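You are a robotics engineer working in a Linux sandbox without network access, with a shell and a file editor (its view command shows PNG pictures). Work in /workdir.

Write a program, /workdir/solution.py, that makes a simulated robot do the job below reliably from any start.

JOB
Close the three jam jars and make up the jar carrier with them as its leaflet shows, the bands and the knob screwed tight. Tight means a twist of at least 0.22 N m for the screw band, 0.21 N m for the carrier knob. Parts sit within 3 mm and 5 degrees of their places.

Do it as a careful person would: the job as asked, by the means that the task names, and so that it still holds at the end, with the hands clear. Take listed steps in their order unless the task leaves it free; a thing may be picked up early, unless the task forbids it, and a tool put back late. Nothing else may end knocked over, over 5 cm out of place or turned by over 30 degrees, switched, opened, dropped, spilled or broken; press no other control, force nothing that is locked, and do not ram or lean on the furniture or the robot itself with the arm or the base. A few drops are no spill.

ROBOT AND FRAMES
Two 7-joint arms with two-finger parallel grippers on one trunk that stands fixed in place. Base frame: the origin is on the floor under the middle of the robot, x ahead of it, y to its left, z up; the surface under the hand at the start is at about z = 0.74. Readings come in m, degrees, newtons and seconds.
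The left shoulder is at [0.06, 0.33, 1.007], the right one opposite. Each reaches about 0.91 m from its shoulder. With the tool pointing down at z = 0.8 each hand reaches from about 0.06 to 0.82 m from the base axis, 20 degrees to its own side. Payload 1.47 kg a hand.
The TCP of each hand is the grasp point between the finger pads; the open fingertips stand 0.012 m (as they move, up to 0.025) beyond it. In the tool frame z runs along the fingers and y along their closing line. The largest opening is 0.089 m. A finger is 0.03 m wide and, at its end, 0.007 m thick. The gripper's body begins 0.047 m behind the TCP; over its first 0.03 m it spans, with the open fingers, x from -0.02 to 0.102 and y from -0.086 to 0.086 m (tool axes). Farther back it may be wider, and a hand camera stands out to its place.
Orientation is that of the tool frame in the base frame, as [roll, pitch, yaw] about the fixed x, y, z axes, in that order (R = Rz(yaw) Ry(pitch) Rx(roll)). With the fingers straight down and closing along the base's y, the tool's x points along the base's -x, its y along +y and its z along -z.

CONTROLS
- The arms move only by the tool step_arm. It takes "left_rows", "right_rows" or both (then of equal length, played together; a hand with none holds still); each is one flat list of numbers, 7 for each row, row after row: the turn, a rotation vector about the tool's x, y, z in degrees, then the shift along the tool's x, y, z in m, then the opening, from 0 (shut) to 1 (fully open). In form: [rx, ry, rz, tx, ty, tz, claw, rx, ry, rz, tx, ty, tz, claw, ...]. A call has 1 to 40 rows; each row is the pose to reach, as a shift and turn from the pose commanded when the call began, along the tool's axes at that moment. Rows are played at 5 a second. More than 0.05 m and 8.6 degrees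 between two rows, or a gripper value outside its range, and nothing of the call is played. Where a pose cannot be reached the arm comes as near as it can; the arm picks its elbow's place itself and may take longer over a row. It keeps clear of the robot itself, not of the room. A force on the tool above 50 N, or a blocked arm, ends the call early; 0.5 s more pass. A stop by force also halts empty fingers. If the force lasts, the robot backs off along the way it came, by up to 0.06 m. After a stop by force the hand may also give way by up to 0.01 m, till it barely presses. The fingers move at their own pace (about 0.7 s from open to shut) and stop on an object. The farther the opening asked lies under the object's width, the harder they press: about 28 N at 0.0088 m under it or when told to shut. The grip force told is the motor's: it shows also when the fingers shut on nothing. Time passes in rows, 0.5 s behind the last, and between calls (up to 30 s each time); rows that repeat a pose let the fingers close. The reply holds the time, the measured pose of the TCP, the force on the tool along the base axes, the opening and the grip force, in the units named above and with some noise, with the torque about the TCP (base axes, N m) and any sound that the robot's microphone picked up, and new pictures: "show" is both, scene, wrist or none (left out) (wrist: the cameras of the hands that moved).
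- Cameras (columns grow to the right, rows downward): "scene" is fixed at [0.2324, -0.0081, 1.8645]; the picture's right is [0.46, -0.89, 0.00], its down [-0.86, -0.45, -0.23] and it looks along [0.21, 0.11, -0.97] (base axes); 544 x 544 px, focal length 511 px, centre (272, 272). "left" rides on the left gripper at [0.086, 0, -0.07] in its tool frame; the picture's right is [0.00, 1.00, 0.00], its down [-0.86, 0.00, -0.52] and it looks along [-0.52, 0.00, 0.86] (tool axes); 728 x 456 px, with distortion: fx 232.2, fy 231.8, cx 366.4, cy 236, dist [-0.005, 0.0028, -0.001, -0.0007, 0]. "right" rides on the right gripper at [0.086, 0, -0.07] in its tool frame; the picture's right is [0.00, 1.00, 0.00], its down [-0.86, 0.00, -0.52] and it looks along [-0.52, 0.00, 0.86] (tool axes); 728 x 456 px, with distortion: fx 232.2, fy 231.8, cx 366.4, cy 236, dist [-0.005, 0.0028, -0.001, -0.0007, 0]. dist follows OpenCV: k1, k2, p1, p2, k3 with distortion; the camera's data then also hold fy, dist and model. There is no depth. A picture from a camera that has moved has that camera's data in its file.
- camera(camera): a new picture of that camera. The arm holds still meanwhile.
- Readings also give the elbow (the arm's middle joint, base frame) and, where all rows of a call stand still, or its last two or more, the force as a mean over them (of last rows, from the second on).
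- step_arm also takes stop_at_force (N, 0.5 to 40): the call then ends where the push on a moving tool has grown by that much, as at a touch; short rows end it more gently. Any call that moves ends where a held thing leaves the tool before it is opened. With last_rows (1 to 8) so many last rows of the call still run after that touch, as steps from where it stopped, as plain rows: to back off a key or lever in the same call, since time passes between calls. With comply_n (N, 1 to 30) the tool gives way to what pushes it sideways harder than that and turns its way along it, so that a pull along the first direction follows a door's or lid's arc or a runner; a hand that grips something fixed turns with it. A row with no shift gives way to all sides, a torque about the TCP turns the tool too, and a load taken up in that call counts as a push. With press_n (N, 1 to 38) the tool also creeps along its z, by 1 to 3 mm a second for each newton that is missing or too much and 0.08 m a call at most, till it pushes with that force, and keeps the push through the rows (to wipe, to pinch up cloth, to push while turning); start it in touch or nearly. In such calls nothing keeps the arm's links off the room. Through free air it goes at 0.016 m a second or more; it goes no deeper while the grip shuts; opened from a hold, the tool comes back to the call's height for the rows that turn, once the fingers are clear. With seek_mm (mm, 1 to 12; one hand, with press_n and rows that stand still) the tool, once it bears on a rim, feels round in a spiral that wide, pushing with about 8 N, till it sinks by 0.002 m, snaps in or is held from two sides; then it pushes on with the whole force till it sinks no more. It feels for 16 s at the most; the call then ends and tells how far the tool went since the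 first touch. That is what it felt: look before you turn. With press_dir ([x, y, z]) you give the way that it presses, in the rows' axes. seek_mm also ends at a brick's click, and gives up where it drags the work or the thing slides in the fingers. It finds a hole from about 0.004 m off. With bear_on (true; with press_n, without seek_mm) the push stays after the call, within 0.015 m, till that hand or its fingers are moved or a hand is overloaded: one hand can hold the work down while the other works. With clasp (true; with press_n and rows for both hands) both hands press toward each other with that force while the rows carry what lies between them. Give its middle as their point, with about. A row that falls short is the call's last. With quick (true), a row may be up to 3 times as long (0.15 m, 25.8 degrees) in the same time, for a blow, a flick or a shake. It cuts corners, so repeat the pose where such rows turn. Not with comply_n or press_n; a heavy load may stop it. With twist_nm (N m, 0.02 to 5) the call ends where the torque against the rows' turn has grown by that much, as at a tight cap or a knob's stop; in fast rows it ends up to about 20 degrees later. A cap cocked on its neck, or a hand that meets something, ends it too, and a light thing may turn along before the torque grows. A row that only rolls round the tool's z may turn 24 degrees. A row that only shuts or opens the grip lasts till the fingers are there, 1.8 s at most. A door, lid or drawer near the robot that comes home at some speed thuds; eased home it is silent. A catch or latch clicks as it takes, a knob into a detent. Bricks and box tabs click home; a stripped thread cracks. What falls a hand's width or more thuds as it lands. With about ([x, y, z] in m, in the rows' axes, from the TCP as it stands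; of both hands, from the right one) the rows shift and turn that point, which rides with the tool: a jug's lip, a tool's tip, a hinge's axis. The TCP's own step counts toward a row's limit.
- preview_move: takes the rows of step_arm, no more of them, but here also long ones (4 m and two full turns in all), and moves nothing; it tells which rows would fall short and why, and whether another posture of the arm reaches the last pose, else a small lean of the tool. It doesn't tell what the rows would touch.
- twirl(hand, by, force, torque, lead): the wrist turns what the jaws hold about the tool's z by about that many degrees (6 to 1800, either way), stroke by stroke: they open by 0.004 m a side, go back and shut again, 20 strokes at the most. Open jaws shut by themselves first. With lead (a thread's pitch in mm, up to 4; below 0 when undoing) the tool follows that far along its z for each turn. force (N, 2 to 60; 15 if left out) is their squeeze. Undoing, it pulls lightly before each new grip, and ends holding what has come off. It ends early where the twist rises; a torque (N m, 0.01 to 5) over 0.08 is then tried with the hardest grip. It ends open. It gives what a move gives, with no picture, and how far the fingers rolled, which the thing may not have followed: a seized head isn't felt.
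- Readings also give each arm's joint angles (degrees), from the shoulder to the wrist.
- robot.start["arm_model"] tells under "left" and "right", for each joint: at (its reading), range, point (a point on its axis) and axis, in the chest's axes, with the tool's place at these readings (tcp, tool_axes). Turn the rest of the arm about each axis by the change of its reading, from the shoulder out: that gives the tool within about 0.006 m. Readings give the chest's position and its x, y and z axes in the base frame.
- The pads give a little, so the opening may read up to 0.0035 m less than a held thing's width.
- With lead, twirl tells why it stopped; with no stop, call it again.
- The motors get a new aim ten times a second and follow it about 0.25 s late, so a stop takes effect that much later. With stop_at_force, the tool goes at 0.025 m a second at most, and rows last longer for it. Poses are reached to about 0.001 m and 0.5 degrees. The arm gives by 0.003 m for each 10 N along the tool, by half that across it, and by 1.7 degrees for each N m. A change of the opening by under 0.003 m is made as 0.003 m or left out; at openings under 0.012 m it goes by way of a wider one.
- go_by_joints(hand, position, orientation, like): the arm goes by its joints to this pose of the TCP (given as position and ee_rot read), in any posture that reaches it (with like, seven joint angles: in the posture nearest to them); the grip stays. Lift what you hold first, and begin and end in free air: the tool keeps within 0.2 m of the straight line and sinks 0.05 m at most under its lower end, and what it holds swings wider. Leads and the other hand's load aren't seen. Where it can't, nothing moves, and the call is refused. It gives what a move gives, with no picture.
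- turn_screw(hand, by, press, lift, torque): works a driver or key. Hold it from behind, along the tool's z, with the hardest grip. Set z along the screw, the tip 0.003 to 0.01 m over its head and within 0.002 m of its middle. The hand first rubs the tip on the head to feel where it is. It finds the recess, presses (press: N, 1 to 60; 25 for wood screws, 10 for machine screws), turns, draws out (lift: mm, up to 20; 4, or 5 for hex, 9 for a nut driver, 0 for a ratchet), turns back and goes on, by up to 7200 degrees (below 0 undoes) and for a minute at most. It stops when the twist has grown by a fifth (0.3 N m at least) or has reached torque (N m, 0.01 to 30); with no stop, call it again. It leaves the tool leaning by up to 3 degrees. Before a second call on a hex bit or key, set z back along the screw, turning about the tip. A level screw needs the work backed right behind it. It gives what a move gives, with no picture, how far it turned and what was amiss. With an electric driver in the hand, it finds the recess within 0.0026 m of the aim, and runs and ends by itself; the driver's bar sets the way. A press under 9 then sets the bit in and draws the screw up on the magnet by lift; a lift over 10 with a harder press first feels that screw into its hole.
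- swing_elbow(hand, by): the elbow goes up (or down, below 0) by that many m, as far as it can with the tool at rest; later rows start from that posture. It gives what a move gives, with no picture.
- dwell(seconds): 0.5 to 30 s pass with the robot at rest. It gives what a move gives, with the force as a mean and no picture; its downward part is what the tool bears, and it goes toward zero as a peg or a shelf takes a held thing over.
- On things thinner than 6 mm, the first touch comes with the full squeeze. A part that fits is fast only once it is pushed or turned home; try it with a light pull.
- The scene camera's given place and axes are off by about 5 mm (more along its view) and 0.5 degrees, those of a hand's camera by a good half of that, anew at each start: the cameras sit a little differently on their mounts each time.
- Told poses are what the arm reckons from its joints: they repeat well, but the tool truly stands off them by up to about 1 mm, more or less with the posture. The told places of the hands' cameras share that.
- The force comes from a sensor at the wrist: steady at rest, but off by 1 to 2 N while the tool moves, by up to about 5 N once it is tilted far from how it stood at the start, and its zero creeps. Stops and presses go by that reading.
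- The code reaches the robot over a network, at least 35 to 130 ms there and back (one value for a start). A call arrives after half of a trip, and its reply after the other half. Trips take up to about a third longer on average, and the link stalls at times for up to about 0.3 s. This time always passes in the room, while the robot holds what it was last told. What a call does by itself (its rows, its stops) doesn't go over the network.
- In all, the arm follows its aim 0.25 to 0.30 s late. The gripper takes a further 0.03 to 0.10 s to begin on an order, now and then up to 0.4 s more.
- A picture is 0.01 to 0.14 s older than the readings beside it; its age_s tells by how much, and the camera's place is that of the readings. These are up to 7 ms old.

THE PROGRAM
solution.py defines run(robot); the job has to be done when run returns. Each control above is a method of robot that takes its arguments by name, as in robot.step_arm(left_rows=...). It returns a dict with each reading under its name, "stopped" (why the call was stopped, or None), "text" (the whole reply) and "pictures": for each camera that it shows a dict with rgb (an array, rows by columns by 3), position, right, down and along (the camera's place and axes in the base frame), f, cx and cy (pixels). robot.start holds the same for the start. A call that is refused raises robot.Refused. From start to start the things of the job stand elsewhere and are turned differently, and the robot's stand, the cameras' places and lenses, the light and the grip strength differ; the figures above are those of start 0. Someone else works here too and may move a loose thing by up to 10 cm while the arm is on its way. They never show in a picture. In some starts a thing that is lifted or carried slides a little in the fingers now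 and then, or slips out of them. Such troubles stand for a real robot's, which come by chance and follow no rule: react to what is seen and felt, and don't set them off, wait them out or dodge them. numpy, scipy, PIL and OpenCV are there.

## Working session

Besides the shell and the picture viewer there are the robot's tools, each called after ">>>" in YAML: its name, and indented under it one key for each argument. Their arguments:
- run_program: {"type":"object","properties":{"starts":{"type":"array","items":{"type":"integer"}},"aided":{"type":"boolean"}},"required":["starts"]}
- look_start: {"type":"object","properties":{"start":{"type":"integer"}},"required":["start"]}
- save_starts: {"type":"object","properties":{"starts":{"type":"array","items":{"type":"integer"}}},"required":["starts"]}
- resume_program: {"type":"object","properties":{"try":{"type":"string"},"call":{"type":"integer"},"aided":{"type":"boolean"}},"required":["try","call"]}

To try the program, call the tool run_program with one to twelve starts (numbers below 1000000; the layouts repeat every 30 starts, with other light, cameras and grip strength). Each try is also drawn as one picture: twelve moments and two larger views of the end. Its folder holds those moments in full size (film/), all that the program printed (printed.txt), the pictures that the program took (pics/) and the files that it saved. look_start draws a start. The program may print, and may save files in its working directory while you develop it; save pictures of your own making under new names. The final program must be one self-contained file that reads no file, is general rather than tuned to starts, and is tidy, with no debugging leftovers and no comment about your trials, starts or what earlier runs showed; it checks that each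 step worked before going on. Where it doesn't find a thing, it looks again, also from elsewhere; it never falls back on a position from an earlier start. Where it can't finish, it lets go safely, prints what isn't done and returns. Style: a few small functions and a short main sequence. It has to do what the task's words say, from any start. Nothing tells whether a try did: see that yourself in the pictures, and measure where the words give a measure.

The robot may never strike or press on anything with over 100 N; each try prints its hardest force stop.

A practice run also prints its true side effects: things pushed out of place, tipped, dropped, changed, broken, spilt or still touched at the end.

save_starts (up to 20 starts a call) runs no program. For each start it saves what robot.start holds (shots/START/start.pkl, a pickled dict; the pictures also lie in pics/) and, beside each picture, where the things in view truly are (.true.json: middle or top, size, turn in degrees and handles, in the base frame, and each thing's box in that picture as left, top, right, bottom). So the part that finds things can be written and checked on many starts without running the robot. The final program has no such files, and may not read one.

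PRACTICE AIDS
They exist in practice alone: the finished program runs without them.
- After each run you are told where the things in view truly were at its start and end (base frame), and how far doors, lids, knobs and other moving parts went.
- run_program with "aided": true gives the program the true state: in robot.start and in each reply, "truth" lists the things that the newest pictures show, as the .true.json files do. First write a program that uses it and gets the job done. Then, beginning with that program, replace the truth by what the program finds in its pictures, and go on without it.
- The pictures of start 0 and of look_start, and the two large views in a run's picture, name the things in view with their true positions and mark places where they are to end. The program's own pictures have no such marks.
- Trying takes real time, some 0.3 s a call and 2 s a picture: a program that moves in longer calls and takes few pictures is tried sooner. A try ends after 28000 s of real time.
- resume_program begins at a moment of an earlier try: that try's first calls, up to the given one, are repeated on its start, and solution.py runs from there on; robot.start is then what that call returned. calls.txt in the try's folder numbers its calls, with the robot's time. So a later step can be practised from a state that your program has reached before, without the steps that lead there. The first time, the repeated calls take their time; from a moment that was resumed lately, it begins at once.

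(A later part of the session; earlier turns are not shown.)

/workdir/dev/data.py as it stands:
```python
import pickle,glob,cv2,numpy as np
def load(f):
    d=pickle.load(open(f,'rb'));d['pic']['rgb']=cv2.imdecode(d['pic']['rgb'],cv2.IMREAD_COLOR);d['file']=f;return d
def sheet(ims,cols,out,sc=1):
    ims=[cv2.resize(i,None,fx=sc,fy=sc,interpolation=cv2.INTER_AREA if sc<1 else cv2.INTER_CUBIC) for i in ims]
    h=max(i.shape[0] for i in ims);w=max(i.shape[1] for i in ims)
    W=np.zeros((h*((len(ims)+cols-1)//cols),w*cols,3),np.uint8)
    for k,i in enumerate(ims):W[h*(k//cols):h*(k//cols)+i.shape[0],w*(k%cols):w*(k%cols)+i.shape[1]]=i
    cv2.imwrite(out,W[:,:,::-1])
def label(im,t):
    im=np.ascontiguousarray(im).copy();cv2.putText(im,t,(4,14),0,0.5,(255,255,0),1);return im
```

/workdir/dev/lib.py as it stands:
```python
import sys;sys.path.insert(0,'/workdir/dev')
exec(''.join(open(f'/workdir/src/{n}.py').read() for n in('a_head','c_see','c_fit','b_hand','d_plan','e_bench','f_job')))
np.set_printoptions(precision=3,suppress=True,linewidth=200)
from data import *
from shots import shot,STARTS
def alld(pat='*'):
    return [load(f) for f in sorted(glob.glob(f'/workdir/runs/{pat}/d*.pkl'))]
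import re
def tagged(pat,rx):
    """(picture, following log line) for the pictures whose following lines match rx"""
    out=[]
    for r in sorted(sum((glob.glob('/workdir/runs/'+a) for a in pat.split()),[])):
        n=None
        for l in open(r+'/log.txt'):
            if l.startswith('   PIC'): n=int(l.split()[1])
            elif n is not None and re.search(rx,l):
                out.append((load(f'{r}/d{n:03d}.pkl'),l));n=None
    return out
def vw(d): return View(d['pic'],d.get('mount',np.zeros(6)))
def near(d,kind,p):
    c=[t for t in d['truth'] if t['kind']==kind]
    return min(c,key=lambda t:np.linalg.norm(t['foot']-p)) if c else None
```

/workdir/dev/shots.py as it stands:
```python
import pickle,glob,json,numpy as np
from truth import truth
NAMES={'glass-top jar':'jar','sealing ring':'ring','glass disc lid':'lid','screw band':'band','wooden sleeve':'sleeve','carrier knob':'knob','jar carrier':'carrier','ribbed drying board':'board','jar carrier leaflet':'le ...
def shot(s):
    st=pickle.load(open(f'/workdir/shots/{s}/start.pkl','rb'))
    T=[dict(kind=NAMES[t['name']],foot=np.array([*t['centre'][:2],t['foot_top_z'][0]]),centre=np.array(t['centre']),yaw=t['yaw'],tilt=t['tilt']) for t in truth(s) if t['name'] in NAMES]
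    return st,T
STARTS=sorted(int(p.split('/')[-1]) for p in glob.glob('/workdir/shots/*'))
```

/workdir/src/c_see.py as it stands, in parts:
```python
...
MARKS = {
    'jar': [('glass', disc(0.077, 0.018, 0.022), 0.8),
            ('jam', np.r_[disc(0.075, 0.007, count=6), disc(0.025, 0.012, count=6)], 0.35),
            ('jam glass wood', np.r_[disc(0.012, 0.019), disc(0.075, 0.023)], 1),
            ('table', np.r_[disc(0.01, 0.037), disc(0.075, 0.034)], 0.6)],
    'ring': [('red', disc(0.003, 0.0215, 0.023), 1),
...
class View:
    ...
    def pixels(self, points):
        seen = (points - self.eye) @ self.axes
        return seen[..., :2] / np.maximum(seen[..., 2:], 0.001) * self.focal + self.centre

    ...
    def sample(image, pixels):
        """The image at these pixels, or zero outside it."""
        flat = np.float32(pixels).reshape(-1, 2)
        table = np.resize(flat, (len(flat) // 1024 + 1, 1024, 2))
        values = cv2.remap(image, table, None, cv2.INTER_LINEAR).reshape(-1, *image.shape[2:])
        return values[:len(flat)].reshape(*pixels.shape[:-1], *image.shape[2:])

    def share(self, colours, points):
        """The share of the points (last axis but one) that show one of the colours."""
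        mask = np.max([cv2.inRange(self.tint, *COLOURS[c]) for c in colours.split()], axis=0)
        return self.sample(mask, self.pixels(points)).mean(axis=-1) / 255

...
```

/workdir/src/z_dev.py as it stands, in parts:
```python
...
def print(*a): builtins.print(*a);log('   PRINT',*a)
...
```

>>> run_program:
  starts: [47,31,48,49,60,61,62,63]
  aided: true

```text
start 47: the program ran to its end; ended at 703 s after 357 calls; force stops 0; side effects: none; picture: runs/027_start47/film.png
truly, at the start (base frame, m): jar carrier middle [0.637, 0.084, 0.813], turned -86.0 degrees; glass-top jar middle [0.599, 0.343, 0.782], turned -53.0 degrees; sealing ring middle [0.464, -0.075, 0.756], turned -95.0 degrees; glass disc lid middle [0.393, 0.031, 0.746], turned -141.0 degrees; glass-top jar middle [0.472, 0.391, 0.782], turned 56.0 degrees; sealing ring middle [0.456, -0.157, 0.756], turned -95.0 degrees; glass disc lid middle [0.554, -0.09, 0.746], turned 7.0 degrees; glass-top jar middle [0.476, 0.251, 0.782], turned -37.0 degrees; sealing ring middle [0.449, -0.238, 0.756], turned -95.0 degrees; glass disc lid middle [0.667, -0.095, 0.746], turned -125.0 degrees; wooden sleeve middle [0.803, -0.123, 0.77], turned 121.0 degrees; screw band middle [0.399, 0.145, 0.753], turned -77.0 degrees; screw band middle [0.69, 0.307, 0.753], turned 5.0 degrees; screw band middle [0.6, 0.612, 0.753], turned 163.0 degrees; carrier knob middle [0.549, -0.164, 0.755], turned -161.0 degrees; ribbed drying board middle [0.456, -0.157, 0.747], turned -95.0 degrees
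truly, at the end (base frame, m): jar carrier middle [0.637, 0.084, 0.813], turned -85.0 degrees; glass-top jar middle [0.665, 0.141, 0.79], turned 17.0 degrees; sealing ring middle [0.575, 0.081, 0.824], turned -116.0 degrees; glass disc lid middle [0.665, 0.141, 0.832], turned -81.0 degrees; glass-top jar middle [0.673, 0.035, 0.79], turned -60.0 degrees; glass disc lid middle [0.674, 0.035, 0.832], turned -40.0 degrees; glass-top jar middle [0.575, 0.081, 0.79], turned 162.0 degrees; sealing ring middle [0.666, 0.14, 0.824], turned -61.0 degrees; glass disc lid middle [0.574, 0.081, 0.832], turned -6.0 degrees; wooden sleeve middle [0.803, -0.123, 0.77], turned 121.0 degrees; screw band middle [0.673, 0.035, 0.833], turned 161.0 degrees; screw band middle [0.69, 0.307, 0.753], turned 5.0 degrees; screw band middle [0.6, 0.612, 0.753], turned 163.0 degrees; carrier knob middle [0.549, -0.164, 0.755], turned -161.0 degrees
Looking again: the fingers missed the closed jar
Looking again: the fingers missed the closed jar
Looking again: the fingers missed the closed jar
Not finished: the fingers missed the closed jar

start 31: the program ran to its end; ended at 291 s after 138 calls; force stops 0; side effects: none; picture: runs/027_start31/film.png
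truly, at the start (base frame, m): jar carrier middle [0.561, 0.086, 0.813], turned -92.0 degrees; glass-top jar middle [0.519, 0.537, 0.782], turned -5.0 degrees; sealing ring middle [0.551, -0.09, 0.756], turned -95.0 degrees; glass disc lid middle [0.424, -0.114, 0.746], turned -53.0 degrees; glass-top jar middle [0.762, 0.185, 0.782], turned -108.0 degrees; sealing ring middle [0.544, -0.171, 0.756], turned -95.0 degrees; glass disc lid middle [0.72, 0.051, 0.746], turned 2.0 degrees; glass-top jar middle [0.448, 0.262, 0.782], turned -162.0 degrees; sealing ring middle [0.537, -0.253, 0.756], turned -95.0 degrees; glass disc lid middle [0.724, -0.121, 0.746], turned -165.0 degrees; wooden sleeve middle [0.779, -0.228, 0.77], turned 22.0 degrees; screw band middle [0.537, 0.254, 0.753], turned -91.0 degrees; screw band middle [0.72, 0.3, 0.753], turned 18.0 degrees; screw band middle [0.705, 0.429, 0.753], turned 14.0 degrees; carrier knob middle [0.633, -0.13, 0.755], turned 102.0 degrees; ribbed drying board middle [0.544, -0.171, 0.747], turned -95.0 degrees
truly, at the end (base frame, m): jar carrier middle [0.561, 0.086, 0.813], turned -92.0 degrees; glass-top jar middle [0.5, 0.088, 0.79], turned 146.0 degrees; sealing ring middle [0.551, -0.09, 0.756], turned -95.0 degrees; glass disc lid middle [0.424, -0.114, 0.746], turned -53.0 degrees; glass-top jar middle [0.595, 0.139, 0.79], turned -37.0 degrees; sealing ring middle [0.5, 0.088, 0.824], turned -132.0 degrees; glass disc lid middle [0.72, 0.051, 0.746], turned 2.0 degrees; glass-top jar middle [0.589, 0.03, 0.79], turned 149.0 degrees; sealing ring middle [0.595, 0.138, 0.824], turned -69.0 degrees; glass disc lid middle [0.724, -0.121, 0.746], turned -165.0 degrees; wooden sleeve middle [0.779, -0.228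, 0.77], turned 22.0 degrees; screw band middle [0.537, 0.254, 0.753], turned -91.0 degrees; screw band middle [0.72, 0.3, 0.753], turned 18.0 degrees; screw band middle [0.705, 0.429, 0.753], turned 14.0 degrees; carrier knob middle [0.633, -0.13, 0.755], turned 102.0 degrees
Not finished: it found no way there; nothing moved

start 48: the program ran to its end; ended at 1051 s after 489 calls; force stops 0; side effects: none; picture: runs/027_start48/film.png
truly, at the start (base frame, m): jar carrier middle [0.595, -0.051, 0.813], turned -87.0 degrees; glass-top jar middle [0.552, 0.122, 0.782], turned 105.0 degrees; sealing ring middle [0.552, -0.24, 0.756], turned -110.0 degrees; glass disc lid middle [0.436, -0.12, 0.746], turned 33.0 degrees; glass-top jar middle [0.388, 0.242, 0.782], turned 46.0 degrees; sealing ring middle [0.524, -0.317, 0.756], turned -110.0 degrees; glass disc lid middle [0.765, -0.376, 0.746], turned -16.0 degrees; glass-top jar middle [0.395, 0.369, 0.782], turned 32.0 degrees; sealing ring middle [0.496, -0.394, 0.756], turned -110.0 degrees; glass disc lid middle [0.379, -0.349, 0.746], turned 100.0 degrees; wooden sleeve middle [0.683, 0.148, 0.77], turned 0.0 degrees; screw band middle [0.515, 0.396, 0.753], turned -25.0 degrees; screw band middle [0.388, 0.131, 0.753], turned 74.0 degrees; screw band middle [0.621, 0.335, 0.753], turned -83.0 degrees; carrier knob middle [0.635, -0.213, 0.755], turned 36.0 degrees; ribbed drying board middle [0.524, -0.317, 0.747], turned -110.0 degrees
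truly, at the end (base frame, m): jar carrier middle [0.595, -0.051, 0.813], turned -87.0 degrees; glass-top jar middle [0.5, 0.17, 0.782], turned -173.0 degrees; glass disc lid middle [0.532, -0.055, 0.832], turned -7.0 degrees; glass-top jar middle [0.533, -0.055, 0.79], turned 66.0 degrees; glass disc lid middle [0.629, -0.103, 0.832], turned 48.0 degrees; glass-top jar middle [0.629, -0.103, 0.79], turned 17.0 degrees; glass disc lid middle [0.5, 0.17, 0.824], turned -169.0 degrees; wooden sleeve middle [0.683, 0.148, 0.77], turned 0.0 degrees; screw band middle [0.533, -0.055, 0.827], turned -178.0 degrees; screw band middle [0.629, -0.103, 0.827], turned -98.0 degrees; screw band middle [0.5, 0.17, 0.824], turned -162.0 degrees; carrier knob middle [0.635, -0.213, 0.755], turned 36.0 degrees
Not finished: it found no way there; nothing moved

start 49: the program ran to its end; ended at 773 s after 323 calls; force stops 0; side effects: none; picture: runs/027_start49/film.png
truly, at the start (base frame, m): jar carrier middle [0.519, 0.044, 0.813], turned 180.0 degrees; glass-top jar middle [0.427, 0.424, 0.782], turned -68.0 degrees; sealing ring middle [0.456, -0.119, 0.756], turned -92.0 degrees; glass disc lid middle [0.539, -0.302, 0.746], turned 146.0 degrees; glass-top jar middle [0.355, 0.08, 0.782], turned 59.0 degrees; sealing ring middle [0.453, -0.201, 0.756], turned -92.0 degrees; glass disc lid middle [0.678, -0.045, 0.746], turned -150.0 degrees; glass-top jar middle [0.6, 0.525, 0.782], turned -25.0 degrees; sealing ring middle [0.451, -0.283, 0.756], turned -92.0 degrees; glass disc lid middle [0.336, -0.319, 0.746], turned 62.0 degrees; wooden sleeve middle [0.695, -0.264, 0.77], turned 165.0 degrees; screw band middle [0.321, 0.184, 0.753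], turned -101.0 degrees; screw band middle [0.734, 0.426, 0.753], turned 10.0 degrees; screw band middle [0.455, 0.302, 0.753], turned -40.0 degrees; carrier knob middle [0.493, -0.398, 0.755], turned 19.0 degrees; ribbed drying board middle [0.453, -0.201, 0.747], turned -92.0 degrees
truly, at the end (base frame, m): jar carrier middle [0.519, 0.044, 0.813], turned 180.0 degrees; glass-top jar middle [0.465, 0.015, 0.79], turned 132.0 degrees; sealing ring middle [0.465, 0.014, 0.824], turned -99.0 degrees; glass disc lid middle [0.581, -0.27, 0.746], turned -174.0 degrees; glass-top jar middle [0.573, 0.012, 0.79], turned 68.0 degrees; sealing ring middle [0.573, 0.012, 0.824], turned -40.0 degrees; glass disc lid middle [0.678, -0.045, 0.746], turned -150.0 degrees; glass-top jar middle [0.518, 0.106, 0.79], turned 71.0 degrees; sealing ring middle [0.518, 0.106, 0.824], turned -19.0 degrees; glass disc lid middle [0.519, 0.106, 0.832], turned 122.0 degrees; wooden sleeve middle [0.695, -0.264, 0.77], turned 165.0 degrees; screw band middle [0.321, 0.184, 0.753], turned -101.0 degrees; screw band middle [0.734, 0.426, 0.753], turned 10.0 degrees; screw band middle [0.455, 0.302, 0.753], turned -40.0 degrees; carrier knob middle [0.493, -0.398, 0.755], turned 19.0 degrees
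Looking again: the lid does not sit in its place
Looking again: the lid does not go onto its seat
Looking again: the lid is no longer where it stood
Not finished: the lid is no longer where it stood

start 60: the program ran to its end; ended at 749 s after 359 calls; force stops 0; side effects: none; picture: runs/027_start60/film.png
truly, at the start (base frame, m): jar carrier middle [0.5, 0.09, 0.813], turned -90.0 degrees; glass-top jar middle [0.508, 0.4, 0.782], turned -78.0 degrees; sealing ring middle [0.486, -0.15, 0.756], turned -74.0 degrees; glass disc lid middle [0.65, 0.142, 0.746], turned 21.0 degrees; glass-top jar middle [0.523, 0.245, 0.782], turned 69.0 degrees; sealing ring middle [0.508, -0.229, 0.756], turned -74.0 degrees; glass disc lid middle [0.335, 0.083, 0.746], turned 23.0 degrees; glass-top jar middle [0.352, 0.518, 0.782], turned 145.0 degrees; sealing ring middle [0.53, -0.308, 0.756], turned -74.0 degrees; glass disc lid middle [0.68, -0.134, 0.746], turned 153.0 degrees; wooden sleeve middle [0.711, -0.265, 0.77], turned 14.0 degrees; screw band middle [0.63, 0.279, 0.753], turned -92.0 degrees; screw band middle [0.339, 0.17, 0.753], turned -157.0 degrees; screw band middle [0.405, 0.266, 0.753], turned -57.0 degrees; carrier knob middle [0.315, -0.12, 0.755], turned -16.0 degrees; ribbed drying board middle [0.508, -0.229, 0.747], turned -74.0 degrees
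truly, at the end (base frame, m): jar carrier middle [0.499, 0.09, 0.813], turned -90.0 degrees; glass-top jar middle [0.439, 0.09, 0.79], turned 92.0 degrees; sealing ring middle [0.438, 0.089, 0.824], turned -74.0 degrees; glass disc lid middle [0.531, 0.143, 0.832], turned -11.0 degrees; glass-top jar middle [0.531, 0.142, 0.79], turned 137.0 degrees; sealing ring middle [0.531, 0.142, 0.824], turned -33.0 degrees; glass disc lid middle [0.532, 0.036, 0.832], turned 33.0 degrees; glass-top jar middle [0.531, 0.036, 0.79], turned 61.0 degrees; glass disc lid middle [0.438, 0.091, 0.832], turned -77.0 degrees; wooden sleeve middle [0.711, -0.265, 0.77], turned 14.0 degrees; screw band middle [0.63, 0.279, 0.753], turned -92.0 degrees; screw band middle [0.339, 0.17, 0.753], turned -157.0 degrees; screw band middle [0.531, 0.036, 0.833], turned -77.0 degrees; carrier knob middle [0.315, -0.12, 0.755], turned -16.0 degrees
Looking again: the jar lies askew in the fingers
Looking again: the ring slipped out of the fingers
Looking again: the band does not sit in its place
Looking again: the band does not sit in its place
Looking again: the band does not sit in its place
Not finished: the band does not sit in its place

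start 61: the program ran to its end; ended at 610 s after 271 calls; force stops 0; side effects: none; picture: runs/027_start61/film.png
truly, at the start (base frame, m): jar carrier middle [0.561, 0.086, 0.813], turned -92.0 degrees; glass-top jar middle [0.519, 0.537, 0.782], turned -5.0 degrees; sealing ring middle [0.551, -0.09, 0.756], turned -95.0 degrees; glass disc lid middle [0.424, -0.114, 0.746], turned -53.0 degrees; glass-top jar middle [0.762, 0.185, 0.782], turned -108.0 degrees; sealing ring middle [0.544, -0.171, 0.756], turned -95.0 degrees; glass disc lid middle [0.72, 0.051, 0.746], turned 2.0 degrees; glass-top jar middle [0.448, 0.262, 0.782], turned -162.0 degrees; sealing ring middle [0.537, -0.253, 0.756], turned -95.0 degrees; glass disc lid middle [0.724, -0.121, 0.746], turned -165.0 degrees; wooden sleeve middle [0.779, -0.228, 0.77], turned 22.0 degrees; screw band middle [0.537, 0.254, 0.753], turned -91.0 degrees; screw band middle [0.72, 0.3, 0.753], turned 18.0 degrees; screw band middle [0.705, 0.429, 0.753], turned 14.0 degrees; carrier knob middle [0.633, -0.13, 0.755], turned 102.0 degrees; ribbed drying board middle [0.544, -0.171, 0.747], turned -95.0 degrees
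truly, at the end (base frame, m): jar carrier middle [0.561, 0.086, 0.813], turned -92.0 degrees; glass-top jar middle [0.5, 0.088, 0.79], turned 155.0 degrees; sealing ring middle [0.5, 0.088, 0.824], turned -139.0 degrees; glass disc lid middle [0.424, -0.114, 0.746], turned -53.0 degrees; glass-top jar middle [0.594, 0.14, 0.79], turned -38.0 degrees; sealing ring middle [0.499, 0.088, 0.828], turned -124.0 degrees; glass disc lid middle [0.72, 0.051, 0.746], turned 2.0 degrees; glass-top jar middle [0.589, 0.03, 0.79], turned 154.0 degrees; sealing ring middle [0.595, 0.14, 0.824], turned -59.0 degrees; glass disc lid middle [0.724, -0.121, 0.746], turned -165.0 degrees; wooden sleeve middle [0.779, -0.228, 0.77], turned 22.0 degrees; screw band middle [0.537, 0.254, 0.753], turned -91.0 degrees; screw band middle [0.72, 0.3, 0.753], turned 18.0 degrees; screw band middle [0.705, 0.429, 0.753], turned 14.0 degrees; carrier knob middle [0.633, -0.13, 0.755], turned 102.0 degrees
Looking again: the ring slipped out of the fingers
Looking again: no ring is within reach
Looking again: no ring is within reach
Looking again: no ring is within reach
Not finished: no ring is within reach

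start 62: the program ran to its end; ended at 630 s after 288 calls; force stops 0; side effects: none; picture: runs/027_start62/film.png
truly, at the start (base frame, m): jar carrier middle [0.55, 0.04, 0.813], turned -90.0 degrees; glass-top jar middle [0.609, 0.247, 0.782], turned 59.0 degrees; sealing ring middle [0.578, -0.161, 0.756], turned -83.0 degrees; glass disc lid middle [0.388, -0.015, 0.746], turned 149.0 degrees; glass-top jar middle [0.399, 0.327, 0.782], turned -37.0 degrees; sealing ring middle [0.588, -0.242, 0.756], turned -83.0 degrees; glass disc lid middle [0.704, -0.07, 0.746], turned 43.0 degrees; glass-top jar middle [0.73, 0.187, 0.782], turned -160.0 degrees; sealing ring middle [0.599, -0.323, 0.756], turned -83.0 degrees; glass disc lid middle [0.7, -0.172, 0.746], turned 14.0 degrees; wooden sleeve middle [0.542, 0.178, 0.77], turned 166.0 degrees; screw band middle [0.433, 0.207, 0.753], turned -18.0 degrees; screw band middle [0.625, 0.437, 0.753], turned 63.0 degrees; screw band middle [0.735, 0.36, 0.753], turned 5.0 degrees; carrier knob middle [0.726, 0.062, 0.755], turned -114.0 degrees; ribbed drying board middle [0.588, -0.242, 0.747], turned -83.0 degrees
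truly, at the end (base frame, m): jar carrier middle [0.549, 0.039, 0.813], turned -91.0 degrees; glass-top jar middle [0.487, 0.04, 0.79], turned -106.0 degrees; glass disc lid middle [0.581, 0.094, 0.832], turned 118.0 degrees; glass-top jar middle [0.578, -0.014, 0.79], turned -91.0 degrees; sealing ring middle [0.487, 0.04, 0.824], turned -110.0 degrees; glass disc lid middle [0.577, -0.014, 0.832], turned 13.0 degrees; glass-top jar middle [0.581, 0.093, 0.79], turned -82.0 degrees; sealing ring middle [0.581, 0.094, 0.824], turned -38.0 degrees; glass disc lid middle [0.488, 0.039, 0.832], turned 144.0 degrees; wooden sleeve middle [0.542, 0.178, 0.77], turned 166.0 degrees; screw band middle [0.578, -0.014, 0.833], turned -28.0 degrees; screw band middle [0.625, 0.437, 0.753], turned 63.0 degrees; screw band middle [0.735, 0.36, 0.753], turned 5.0 degrees; carrier knob middle [0.726, 0.062, 0.755], turned -114.0 degrees
Looking again: the band does not sit in its place
Looking again: the band does not sit in its place
Looking again: the band does not sit in its place
Not finished: the band does not sit in its place

start 63: the program ran to its end; ended at 242 s after 116 calls; force stops 0; side effects: none; picture: runs/027_start63/film.png
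truly, at the start (base frame, m): jar carrier middle [0.644, 0.068, 0.813], turned 92.0 degrees; glass-top jar middle [0.397, 0.052, 0.782], turned -34.0 degrees; sealing ring middle [0.483, -0.132, 0.756], turned -84.0 degrees; glass disc lid middle [0.393, -0.259, 0.746], turned 162.0 degrees; glass-top jar middle [0.572, 0.364, 0.782], turned 90.0 degrees; sealing ring middle [0.492, -0.213, 0.756], turned -84.0 degrees; glass disc lid middle [0.374, -0.05, 0.746], turned -161.0 degrees; glass-top jar middle [0.533, 0.502, 0.782], turned 140.0 degrees; sealing ring middle [0.5, -0.295, 0.756], turned -84.0 degrees; glass disc lid middle [0.561, -0.408, 0.746], turned -41.0 degrees; wooden sleeve middle [0.709, -0.233, 0.77], turned 49.0 degrees; screw band middle [0.427, 0.17, 0.753], turned 144.0 degrees; screw band middle [0.467, 0.279, 0.753], turned 160.0 degrees; screw band middle [0.569, 0.25, 0.753], turned 114.0 degrees; carrier knob middle [0.635, -0.299, 0.755], turned -2.0 degrees; ribbed drying board middle [0.492, -0.213, 0.747], turned -84.0 degrees
truly, at the end (base frame, m): jar carrier middle [0.644, 0.068, 0.813], turned 92.0 degrees; glass-top jar middle [0.615, 0.012, 0.79], turned -114.0 degrees; sealing ring middle [0.483, -0.132, 0.756], turned -84.0 degrees; glass disc lid middle [0.393, -0.259, 0.746], turned 162.0 degrees; glass-top jar middle [0.612, 0.122, 0.79], turned -150.0 degrees; sealing ring middle [0.492, -0.214, 0.756], turned -84.0 degrees; glass disc lid middle [0.374, -0.05, 0.746], turned -161.0 degrees; glass-top jar middle [0.707, 0.07, 0.79], turned 120.0 degrees; sealing ring middle [0.612, 0.122, 0.824], turned 176.0 degrees; glass disc lid middle [0.561, -0.408, 0.746], turned -41.0 degrees; wooden sleeve middle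 [0.709, -0.233, 0.77], turned 49.0 degrees; screw band middle [0.427, 0.17, 0.753], turned 144.0 degrees; screw band middle [0.467, 0.279, 0.753], turned 160.0 degrees; screw band middle [0.569, 0.25, 0.753], turned 114.0 degrees; carrier knob middle [0.635, -0.299, 0.755], turned -2.0 degrees
Not finished: it found no way there; nothing moved
```

```bash
cd /workdir && python dev/rep.py '027*' | grep -v "0.012 \[" | cut -c1-185; for s in 31 48 63; do echo "--$s"; grep -B7 -A3 "Not finished" runs/027_start$s/log.txt | cut -c1-200; done
```

```text
== 027_start31 210
   141.6  HOLD jar review_hold<bring 0.002 [0.8 0.3 3.4 2.8] share 0.60 TRUE (([-0.1, 0.1, 4.2]), 0)
   150.3  HOLD jar review_hold<put_on 0.002 [ 0.3 -0. -1. 3.3] share 0.66 TRUE (([-0.9, -0.9, 0.3]), 1)
   195.8  SHORT jar 16.4
   199.2  SEEK [ -0.7 0.5 -16.3]
   287.8  PRINT Not finished: it found no way there; nothing moved
   twists [] loc err p50/p95 [0.8 1.2]
== 027_start47 517
   114.3  SHORT jar 15.8
   121.0  SEEK [ -3.9 1.1 -14.7]
   155.8  SHORT jar 17.8
   159.3  SEEK [ 0.1 1.7 -17.8]
   405.2  LOC lid <lambda><check_seated<fit [0.675 0.0337 0.826 ] share 0.34 moved [ 2.7 -0.8] ERR [ 2. -0.3 0. ] 0
   437.7  LOC mouth see_seat<put_on<fit None share 0.67 moved None ERR None 0
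   561.0  LOC closed jar spot<take<fit [0.671 0.0347 0.748 ] share 0.65 moved [-0.6 -1. ] ERR [-2. 0.7 -5. ] 0
   562.5  LOC closed jar take<fit<insist [0.6703 0.0358 0.748 ] share 0.45 moved [-0.7 1.1] ERR [-2.7 1.8 -5. ] 0
   566.6  HOLD closed jar grasp<take 0.002 [ 1.2 -0.3 -5.3 0.6] share 0.65 TRUE (([ 1.6, -1.1, -5.5]), 0)
   568.1  PRINT Looking again: the fingers missed the closed jar
   605.8  LOC closed jar take<fit<insist [0.6705 0.0368 0.748 ] share 0.45 moved [-1.1 1.1] ERR [-2.5 1.8 -5. ] 0
   609.7  HOLD closed jar grasp<take 0.002 [ 1.2 -0.4 -5.3 0.5] share 0.63 TRUE (([ 1.7, -0.7, -5.5]), 0)
   611.2  PRINT Looking again: the fingers missed the closed jar
   649.5  LOC closed jar take<fit<insist [0.6706 0.0369 0.748 ] share 0.44 moved [-0.9 0.9] ERR [-2.4 1.9 -5. ] 0
   653.4  HOLD closed jar grasp<take 0.002 [ 1.2 -0.1 -5.4 0.9] share 0.61 TRUE (([ 1.8, -0. , -5.5]), 1)
   654.9  PRINT Looking again: the fingers missed the closed jar
   692.9  LOC closed jar take<fit<insist [0.6706 0.0368 0.748 ] share 0.47 moved [-0.9 1.3] ERR [-2.4 1.8 -5. ] 0
   697.1  HOLD closed jar grasp<take 0.002 [ 1.4 -0.4 -5. 1.5] share 0.63 TRUE (([ 1.7, -0.7, -5.5]), 0)
   698.6  PRINT Not finished: the fingers missed the closed jar
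   twists [] loc err p50/p95 [0.7 3. ]
== 027_start48 694
   93.2  HOLD jar grasp<take 0.002 [ 1.4 -0.4 -1. 3.5] share 0.64 TRUE (([-0. , -0.1, 0. ]), 0)
   117.3  SHORT jar 18.0
   120.8  SEEK [ -2. 0.3 -18. ]
   139.2  HOLD jar grasp<take 0.002 [ 1.3 -0.3 -1.1 3.3] share 0.64 TRUE (([ 0.5, -0.3, -0. ]), 0)
   146.8  HOLD jar review_hold<bring 0.002 [ 1. -0.2 -0.9 3. ] share 0.63 TRUE (([ 1. , -0. , 0.3]), 0)
   155.6  HOLD jar review_hold<put_on 0.002 [-0.1 0.1 -0.2 -0. ] share 0.57 TRUE (([ 1.3, -0.5, 1. ]), 3)
   160.2  SHORT jar 17.4
   163.5  SEEK [ 0.6 1.1 -16.6]
   405.8  LOC lid <lambda><check_seated<fit [ 0.5325 -0.0526 0.826 ] share 0.51 moved [-1.6 1.6] ERR [-2.5 2.4 0. ] 0
   623.1  HOLD closed jar review_hold<bring 0.002 [ 0.4 -0.1 -1.5 0.3] share 0.77 TRUE (([-0.1, -0.3, -1.8]), 0)
   631.6  HOLD closed jar review_hold<put_on 0.002 [ 0.1 0.1 -1.4 0.2] share 0.73 TRUE (([-0. , 0.2, -1.6]), 0)
   636.1  SHORT closed jar 14.6
   654.4  SEEK [ -1.1 -0.2 -18.1]
   685.6  HOLD band review_hold<bring 0.002 [-0.9 0. -4.2 1. ] share 0.55 TRUE (([-0.3, 0.1, -5.1]), 0)
   787.7  HOLD closed jar grasp<take 0.002 [ 0.9 0.1 -2.1 0.3] share 0.53 TRUE (([ 0.8, -0.3, -2.5]), 0)
   1021.6  HOLD closed jar grasp<take 0.002 [ 1.1 -0.1 -3.4 1.4] share 0.71 TRUE (([ 1.3, 0.2, -4.5]), 0)
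   1032.7  PRINT Not finished: it found no way there; nothing moved
   twists [0.46, 0.45] loc err p50/p95 [0.7 1.4]
== 027_start49 465
   115.5  SHORT jar 17.4
   118.5  SEEK [ 0.1 1.2 -16.8]
   157.0  HOLD jar review_hold<put_on 0.002 [1.1 0. 2.3 2.9] share 0.62 TRUE (([ 0.1, -0.1, 3.5]), 0)
   244.6  LOC jar see_seat<put_on<fit None share 0.26 moved None ERR None 0
   276.2  HOLD ring review_hold<bring 0.002 [-0.1 0.2 -0. 5.4] share 0.74 TRUE (([ 0.9, 0.9, -1.4]), 5)
   321.7  LOC carrier see_carrier<put_on<fit None share 0.30 moved None ERR None 0
   366.0  LOC mouth see_seat<put_on<fit [0.5227 0.1074 0.748 ] share 0.36 moved [-0.5 1.9] ERR [ 3.7 -0.6 0. ] 0
   372.6  SHORT lid 4.8
   390.0  SEEK [ 2.5 0.6 -5.6]
   393.2  LOC lid <lambda><check_seated<fit None share 0.34 moved None ERR None 0
   393.2  PRINT Looking again: the lid does not sit in its place
   501.9  LOC mouth see_seat<put_on<fit None share 0.30 moved None ERR None 0
   505.6  SHORT lid 11.0
   523.0  SEEK [ 0.4 0.3 -0.4]
   533.1  LOC mouth see_seat<put_on<fit [0.5253 0.1093 0.748 ] share 0.36 moved [2.6 2. ] ERR [7.3 3.3 0. ] 0
   536.9  SHORT lid 10.6
   554.1  SEEK [ 0.9 -0.5 -0.6]
   555.8  HOLD lid review_hold<bring 0.002 [ 0. -0.2 -1.2 1.7] share 0.70 TRUE (([ 0.5, 0.7, -2.2]), 1)
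   564.3  HOLD lid review_hold<put_on 0.002 [-0.4 0.1 -0.7 1.6] share 0.83 TRUE (([-0.2, 1.4, -2.2]), 1)
   564.3  LOC mouth see_seat<put_on<fit None share 0.39 moved None ERR None 0
   568.1  SHORT lid 9.9
   585.3  SEEK [ 0.3 -0.1 -0.4]
   585.3  PRINT Looking again: the lid does not go onto its seat
   685.6  PRINT Looking again: the lid is no longer where it stood
   769.6  PRINT Not finished: the lid is no longer where it stood
   twists [] loc err p50/p95 [0.8 2.1]
== 027_start60 521
   116.7  SHORT jar 16.9
   135.1  SEEK [ -2. 0.1 -16.5]
   175.5  SHORT jar 19.3
   179.1  SEEK [ 0.5 3.3 -19.3]
   201.8 l carry<bring<put_on [0.5246, 0.2284, 0.8408] [179.9, -0.2, 13.8 ...  w 0.0367 q 15 29 stopped in row 15 (left hand): the held thing left the tool; the commanded pose is now th
   201.8  HOLD jar review_hold<bring 0.002 [ 1.8 -0.1 2.1 1.6] share 0.27 TRUE (([-1.5, -0.1, 40.6]), 1)
   201.8  PRINT Looking again: the jar lies askew in the fingers
   316.4  LOC jar see_seat<put_on<fit None share 0.58 moved None ERR None 0
   343.1 r carry<bring<put_on [0.3783, -0.0704, 0.7803] [179.9, -0.1, 3.9 ...  w 0.0 q 34 45 stopped in row 15 (right hand): the held thing left the tool; the commanded pose is now the 
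   343.1  PRINT Looking again: the ring slipped out of the fingers
   466.9  HOLD lid grasp<take 0.002 [ 0.1 -0.3 -0.7 -4. ] share 0.52 TRUE (([ 0.7, -0.4, 0. ]), 0)
   525.9  LOC mouth see_seat<put_on<fit None share 0.82 moved None ERR None 0
   531.2  SHORT lid 5.4
   548.9  SEEK [ 2.6 -1. -6.9]
   593.8  LOC lid <lambda><check_seated<fit [0.5333 0.0353 0.826 ] share 0.45 moved [ 1.9 -0.6] ERR [ 2.3 -1.7 0. ] 0
   641.6  LOC band <lambda><check_seated<reach_thread None share 0.72 moved None ERR None 0
   641.6  PRINT Looking again: the band does not sit in its place
   676.1  LOC band <lambda><check_seated<reach_thread None share 0.73 moved None ERR None 0
   676.1  PRINT Looking again: the band does not sit in its place
   710.3  LOC band <lambda><check_seated<reach_thread None share 0.75 moved None ERR None 0
   710.3  PRINT Looking again: the band does not sit in its place
   744.7  LOC band <lambda><check_seated<reach_thread None share 0.76 moved None ERR None 0
   744.7  PRINT Not finished: the band does not sit in its place
   twists [] loc err p50/p95 [0.4 1.2]
== 027_start61 384
   238.0  LOC jar see_seat<put_on<fit None share 0.60 moved None ERR None 0
   244.8  LOC ring <lambda><check_seated<fit [0.5942 0.1369 0.822 ] share 0.49 moved [-3.1 -0.3] ERR [-1.8 -1.1 1. ] 13
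   280.9 l carry<bring<put_on [0.4862, 0.0767, 0.8705] [179.9, 0.3, -39.9 ...  w 0.0 q 70 15 stopped in row 32 (left hand): the held thing left the tool; the commanded pose is now the m
   280.9  PRINT Looking again: the ring slipped out of the fingers
   400.3  LOC ring <lambda><check_seated<fit [0.4971 0.0905 0.822 ] share 0.52 moved [-1.2 1.3] ERR [-2.9 2.5 0. ] 0
   400.3  PRINT Looking again: no ring is within reach
   457.0  PRINT Looking again: no ring is within reach
   533.3  PRINT Looking again: no ring is within reach
   609.5  PRINT Not finished: no ring is within reach
   twists [] loc err p50/p95 [0.6 2.1]
== 027_start62 435
   119.0  SHORT jar 17.2
   137.7  SEEK [ -5. -2.1 -16.6]
   293.1  LOC jar see_seat<put_on<fit None share 0.63 moved None ERR None 0
   401.4  LOC mouth see_seat<put_on<fit None share 0.67 moved None ERR None 0
   405.6  SHORT lid 5.5
   423.3  SEEK [ 1.7 -0.1 -5.7]
   512.4  LOC band <lambda><check_seated<reach_thread None share 0.75 moved None ERR None 0
   512.4  PRINT Looking again: the band does not sit in its place
   549.6  LOC band <lambda><check_seated<reach_thread None share 0.73 moved None ERR None 0
   549.6  PRINT Looking again: the band does not sit in its place
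   587.2  LOC band <lambda><check_seated<reach_thread None share 0.75 moved None ERR None 0
   587.2  PRINT Looking again: the band does not sit in its place
   625.1  LOC band <lambda><check_seated<reach_thread None share 0.75 moved None ERR None 0
   625.1  PRINT Not finished: the band does not sit in its place
   twists [] loc err p50/p95 [0.7 1.4]
== 027_start63 174
   237.3  PRINT Not finished: it found no way there; nothing moved
   twists [] loc err p50/p95 [0.9 1.4]
--31
   SHORT ring -1.3
284.7 l grip<let_go<leave [0.4869, 0.0731, 0.8573] [179.8, -1.1, -40.3] F [-0.4, -0.6, 0.9] T 0.01 w 0.0167 q 71 18 
286.1 l move<leave<put_on [0.487, 0.0727, 0.9106] [179.8, -1.1, -40.3] F [0.0, -0.6, 0.2] T -0.01 w 0.0167 q 78 14 
   PIC 45 check_seated<fit
   LOC ring <lambda><check_seated<fit [0.4997 0.0891 0.822 ] share 0.77 moved [0.4 0.7] ERR [-0.3  1.1  0. ] 0
   PLAN ring [0.589  0.0317 0.832 ] ('right', array([ 0.552, -0.09 ,  0.754]), 0, np.int64(-6))
287.8 l move<park<take [0.4864, 0.0722, 1.0004] [179.8, -1.1, -40.4] F [0.1, -0.6, 0.1] T -0.01 w 0.0167 q 88 10 
   PRINT Not finished: it found no way there; nothing moved
290.5 l swing_to<park<<module> [0.2798, 0.58, 1.0502] [-179.9, -0.1, -0.2] F [-0.1, -0.5, 0.0] T 0.0 w 0.0167 q -1 -48 
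--48
1019.5 r move<take<fit [0.6203, 0.0032, 0.8448] [-180.0, 0.1, 30.0] F [-0.1, 0.4, 0.1] T 0.0 w 0.07 q 37 16 
1021.6 r grip<grasp<take [0.6203, 0.0032, 0.845] [-180.0, 0.1, 30.0] F [0.0, 0.3, 0.1] T 0.01 w 0.0559 q 37 16 
   PIC 109 grasp<take
   HOLD closed jar grasp<take 0.002 [ 1.1 -0.1 -3.4  1.4] share 0.71 TRUE (array([ 1.3,  0.2, -4.5]), 0)
   STATION left [0.42  0.03  0.857] -85
1030.5 r carry<tighten_band<fit [0.4192, 0.0302, 0.8511] [179.8, 0.1, -0.1] F [0.2, -0.1, -2.8] T 0.0 w 0.0559 q 43 59 
1032.7 l grip<tighten_band<fit [0.2796, 0.5801, 1.0505] [-179.7, 0.0, -0.1] F [-0.6, -0.2, -0.7] T 0.0 w 0.0887 q -1 -48 
   PRINT Not finished: it found no way there; nothing moved
1040.8 r carry<set_down<empty_hands [0.4988, 0.1689, 0.8517] [179.9, 0.0, 50.1] F [0.2, -0.1, -2.6] T 0.0 w 0.0559 q 42 15 
1042.5 r move<set_down<empty_hands [0.4986, 0.1692, 0.8369] [180.0, 0.0, 50.1] F [0.4, 0.3, -1.4] T -0.01 w 0.0559 q 42 15 stopped in row 2 (right hand): the force on the tool changed by as much as wa
1043.9 r grip<let_go<leave [0.4986, 0.1692, 0.8368] [180.0, 0.0, 50.1] F [0.4, -0.2, 0.5] T -0.01 w 0.0665 q 42 15 
--63
   SHORT ring -0.1
234.2 r grip<let_go<leave [0.5921, 0.1211, 0.8573] [180.0, 0.2, -90.3] F [-0.2, 0.1, 0.5] T 0.0 w 0.0167 q 11 134 
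235.6 r move<leave<put_on [0.592, 0.1212, 0.9106] [180.0, 0.2, -90.3] F [-0.1, -0.2, -0.3] T -0.01 w 0.0167 q 11 134 
   PIC 39 check_seated<fit
   LOC ring <lambda><check_seated<fit [0.6121 0.1225 0.822 ] share 0.78 moved [1.  1.1] ERR [0.1 0.5 0. ] 0
   PLAN ring [0.7055 0.0694 0.832 ] ('left', array([ 0.492, -0.21 ,  0.754]), 0, np.int64(6))
237.3 r move<park<take [0.5913, 0.1214, 1.0002] [-175.4, 4.1, -90.2] F [-0.4, -0.1, -0.2] T -0.02 w 0.0167 q 11 134 
   PRINT Not finished: it found no way there; nothing moved
241.7 r swing_to<park<<module> [0.2794, -0.5798, 1.0498] [179.9, 0.0, 0.0] F [-0.2, 0.0, -0.1] T -0.01 w 0.0167 q -1 -48 
```

```bash
cd /workdir && python - <<'E'
import sys;sys.path.insert(0,'/workdir/dev')
from lib import *
ims=[]
def add(d,t): ims.append(label(d['pic']['rgb'][60:400,160:560],t))
for r in('027_start60','027_start62'):
    d,l=tagged(r,r'LOC band .*reach_thread')[0];add(d,r);v=vw(d);f=near(d,'band',d['position'])['foot']
    print(v.sample(v.tint,v.pixels(f+MARKS['band'][0][1]))[::4].round(2).tolist(), v.share('gold shine',f+MARKS['band'][0][1]))
for d,l in tagged('027_start49',r'LOC lid .*check_seated'): add(d,'49 seated')
for d,l in tagged('027_start49',r'LOC mouth')[:1]: add(d,'49 mouth')
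fs=[load(f) for f in sorted(glob.glob('/workdir/runs/027_start49/d*.pkl'))]
for d in [d for d in fs if d['tag'].startswith('take')][-2:]: add(d,'49 take');print(d['position'],near(d,'lid',d['position']))
for d,l in tagged('027_start62 027_start47',r'SHORT jar 1[5-9]')[:2]: add(d,'jar')
sheet(ims,4,'/workdir/t.png')
E
grep -h "STOCK" runs/027_start49/log.txt | grep -o "('lid[^)]*)" | tail -6; for s in 62 47 60 48; do grep -h -A1 "LOC carrier" runs/027_start$s/log.txt | grep -v "^--" | sed 's/  */ /g; s/see_carrier[^ ]*//; s/LOC carrier//' | paste - - | head -8 | sed 's/\[[^]]*\]//; s/CARRIER \[[^]]*\]/C/'; echo; done
```

```text
[[0.1899999976158142, -0.11999999731779099, 0.6200000047683716], [0.1899999976158142, 0.2199999988079071, 0.6200000047683716], [0.1899999976158142, 0.2199999988079071, 0.6200000047683716], [0.1899999976158142, -0.23000000417232513, 0.6200000047683716], [0.18000000715255737, 0.2199999988079071, 0.6200000047683716], [0.1899999976158142, 0.2199999988079071, 0.6200000047683716]] 0.16666666666666666
[[0.20999999344348907, -0.03999999910593033, 0.4699999988079071], [0.20999999344348907, 0.17000000178813934, 0.47999998927116394], [0.20999999344348907, 0.17000000178813934, 0.4699999988079071], [0.20999999344348907, -0.1599999964237213, 0.4699999988079071], [0.20999999344348907, 0.17000000178813934, 0.4699999988079071], [0.20999999344348907, 0.17000000178813934, 0.4699999988079071]] 0.08333333333333333
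[0.5   0.222 0.852] {'kind': 'lid', 'foot': array([0.519, 0.106, 0.826]), 'centre': array([0.519, 0.106, 0.832]), 'yaw': 122.0, 'tilt': 0}
[0.5   0.222 0.852] {'kind': 'lid', 'foot': array([0.519, 0.106, 0.826]), 'centre': array([0.519, 0.106, 0.832]), 'yaw': 122.0, 'tilt': 0}
('lid', [0.5, 0.222, 0.74], 0)
('lid', [0.676, -0.046, 0.74], 0)
('lid', [0.58, -0.27, 0.74], 0)
('lid', [0.676, -0.046, 0.74], 0)
('lid', [0.58, -0.27, 0.74], 0)
('lid', [0.5, 0.222, 0.74], 0)
    share 0.89 moved [ 1.7 -2.3] ERR [-0.3 -0.3 0. ] 0	 C 59.6 share 0.43 -0.4
    share 0.63 moved [-0.6 -0.9] ERR [-0.8 -1.2 0. ] 0	 C 63.1 share 0.21 3.1
    share 0.69 moved [-1.2 0.5] ERR [-1. 0.3 0. ] 0	 C 61.6 share 0.22 2.6
    share 0.64 moved [ 1. -0.6] ERR [-0. -0.4 0. ] 0	 C 61.2 share 0.29 2.2
    share 0.64 moved [1. 0.4] ERR [1. 0.1 0. ] 0	 C 63.3 share 0.36 4.3
    share 0.57 moved [-0.5 0.4] ERR [0.5 0.5 0. ] 0	 C 63.9 share 0.31 4.9
    share 0.48 moved [ 0. -0.4] ERR [0.6 0.1 0. ] 0	 C 63.5 share 0.57 4.5
    share 0.55 moved [0.4 0.2] ERR [0.9 0.3 0. ] 0	 C 63.5 share 0.48 4.5

    share 0.80 moved [-2.6 2.7] ERR [0.4 0.7 0. ] 0	 C -55.4 share 0.61 0.6
    share 0.58 moved [-0.3 -0.7] ERR [0.1 0. 0. ] 0	 C -53.6 share 0.25 2.4
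    share 0.66 moved [-0.5 0.5] ERR [-0.4 0.6 0. ] 0	 C -50.9 share 0.25 5.1
    share 0.64 moved [ 0.6 -0.1] ERR [0.1 0.5 0. ] 0	 C -54.6 share 0.26 0.4
    share 0.71 moved [ 0.3 -0.2] ERR [0.4 0.3 0. ] 0	 C -54.1 share 0.43 0.9
    share 0.67 moved [0.9 0.8] ERR [1.3 1. 0. ] 0	 C -54.4 share 0.48 0.6
    share 0.59 moved [-0.9 -0.5] ERR [0.4 0.5 0. ] 0	 C -53.7 share 0.27 1.3
    share 0.60 moved [0.1 0. ] ERR [0.5 0.5 0. ] 0	 C -54.3 share 0.63 0.7

    share 0.81 moved [-4.3 0.3] ERR [-0.3 0.3 0. ] 0	 C -59.6 share 0.40 0.4
    share 0.65 moved [ 0.6 -0.4] ERR [ 0.3 -0.1 0. ] 0	 C -57.8 share 0.23 2.2
    share 0.59 moved [-1.2 0. ] ERR [ 0.1 -0.1 0. ] 0	 C -55.7 share 0.25 4.3
    share 0.63 moved [ 0.9 -0.6] ERR [ 1. -0.8 0. ] 0	 C -60.3 share 0.25 -0.3
    share 0.70 moved [-0.8 0.7] ERR [ 0.2 -0. 0. ] 0	 C -57.3 share 0.28 2.7
    share 0.45 moved [-0.2 0.2] ERR [0.1 0.1 0. ] 0	 C -57.7 share 0.30 2.3
    share 0.51 moved [ 1. -0.2] ERR [ 1.1 -0.1 0. ] 0	 C -57.4 share 0.40 2.6
    share 0.60 moved [-1.1 -0.3] ERR [-0. -0.4 0. ] 0	 C -57.6 share 0.38 2.4

    share 0.87 moved [-1.4 3.1] ERR [-0.4 0.1 0. ] 0	 C -57.7 share 0.51 -0.7
    share 0.58 moved [ 0.9 -0.5] ERR [ 0.5 -0.4 0. ] 0	 C -54.5 share 0.19 2.5
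    share 0.60 moved [-1.3 0.1] ERR [-0.8 -0.3 0. ] 0	 C -54.5 share 0.23 2.5
    share 0.66 moved [0.9 0.6] ERR [0.1 0.3 0. ] 0	 C -54.6 share 0.34 2.4
    share 0.71 moved [ 0. -0.2] ERR [0.1 0.2 0. ] 0	 C -54.6 share 0.56 2.4
    share 0.58 moved [-0.5 -0.4] ERR [-0.4 -0.2 0. ] 0	 C -54.7 share 0.37 2.3
    share 0.63 moved [ 0.8 -0.1] ERR [ 0.4 -0.3 0. ] 0	 C -54.8 share 0.51 2.2
    share 0.58 moved [-0.4 0.6] ERR [0. 0.2 0. ] 0	 C -54.7 share 0.51 2.3
```

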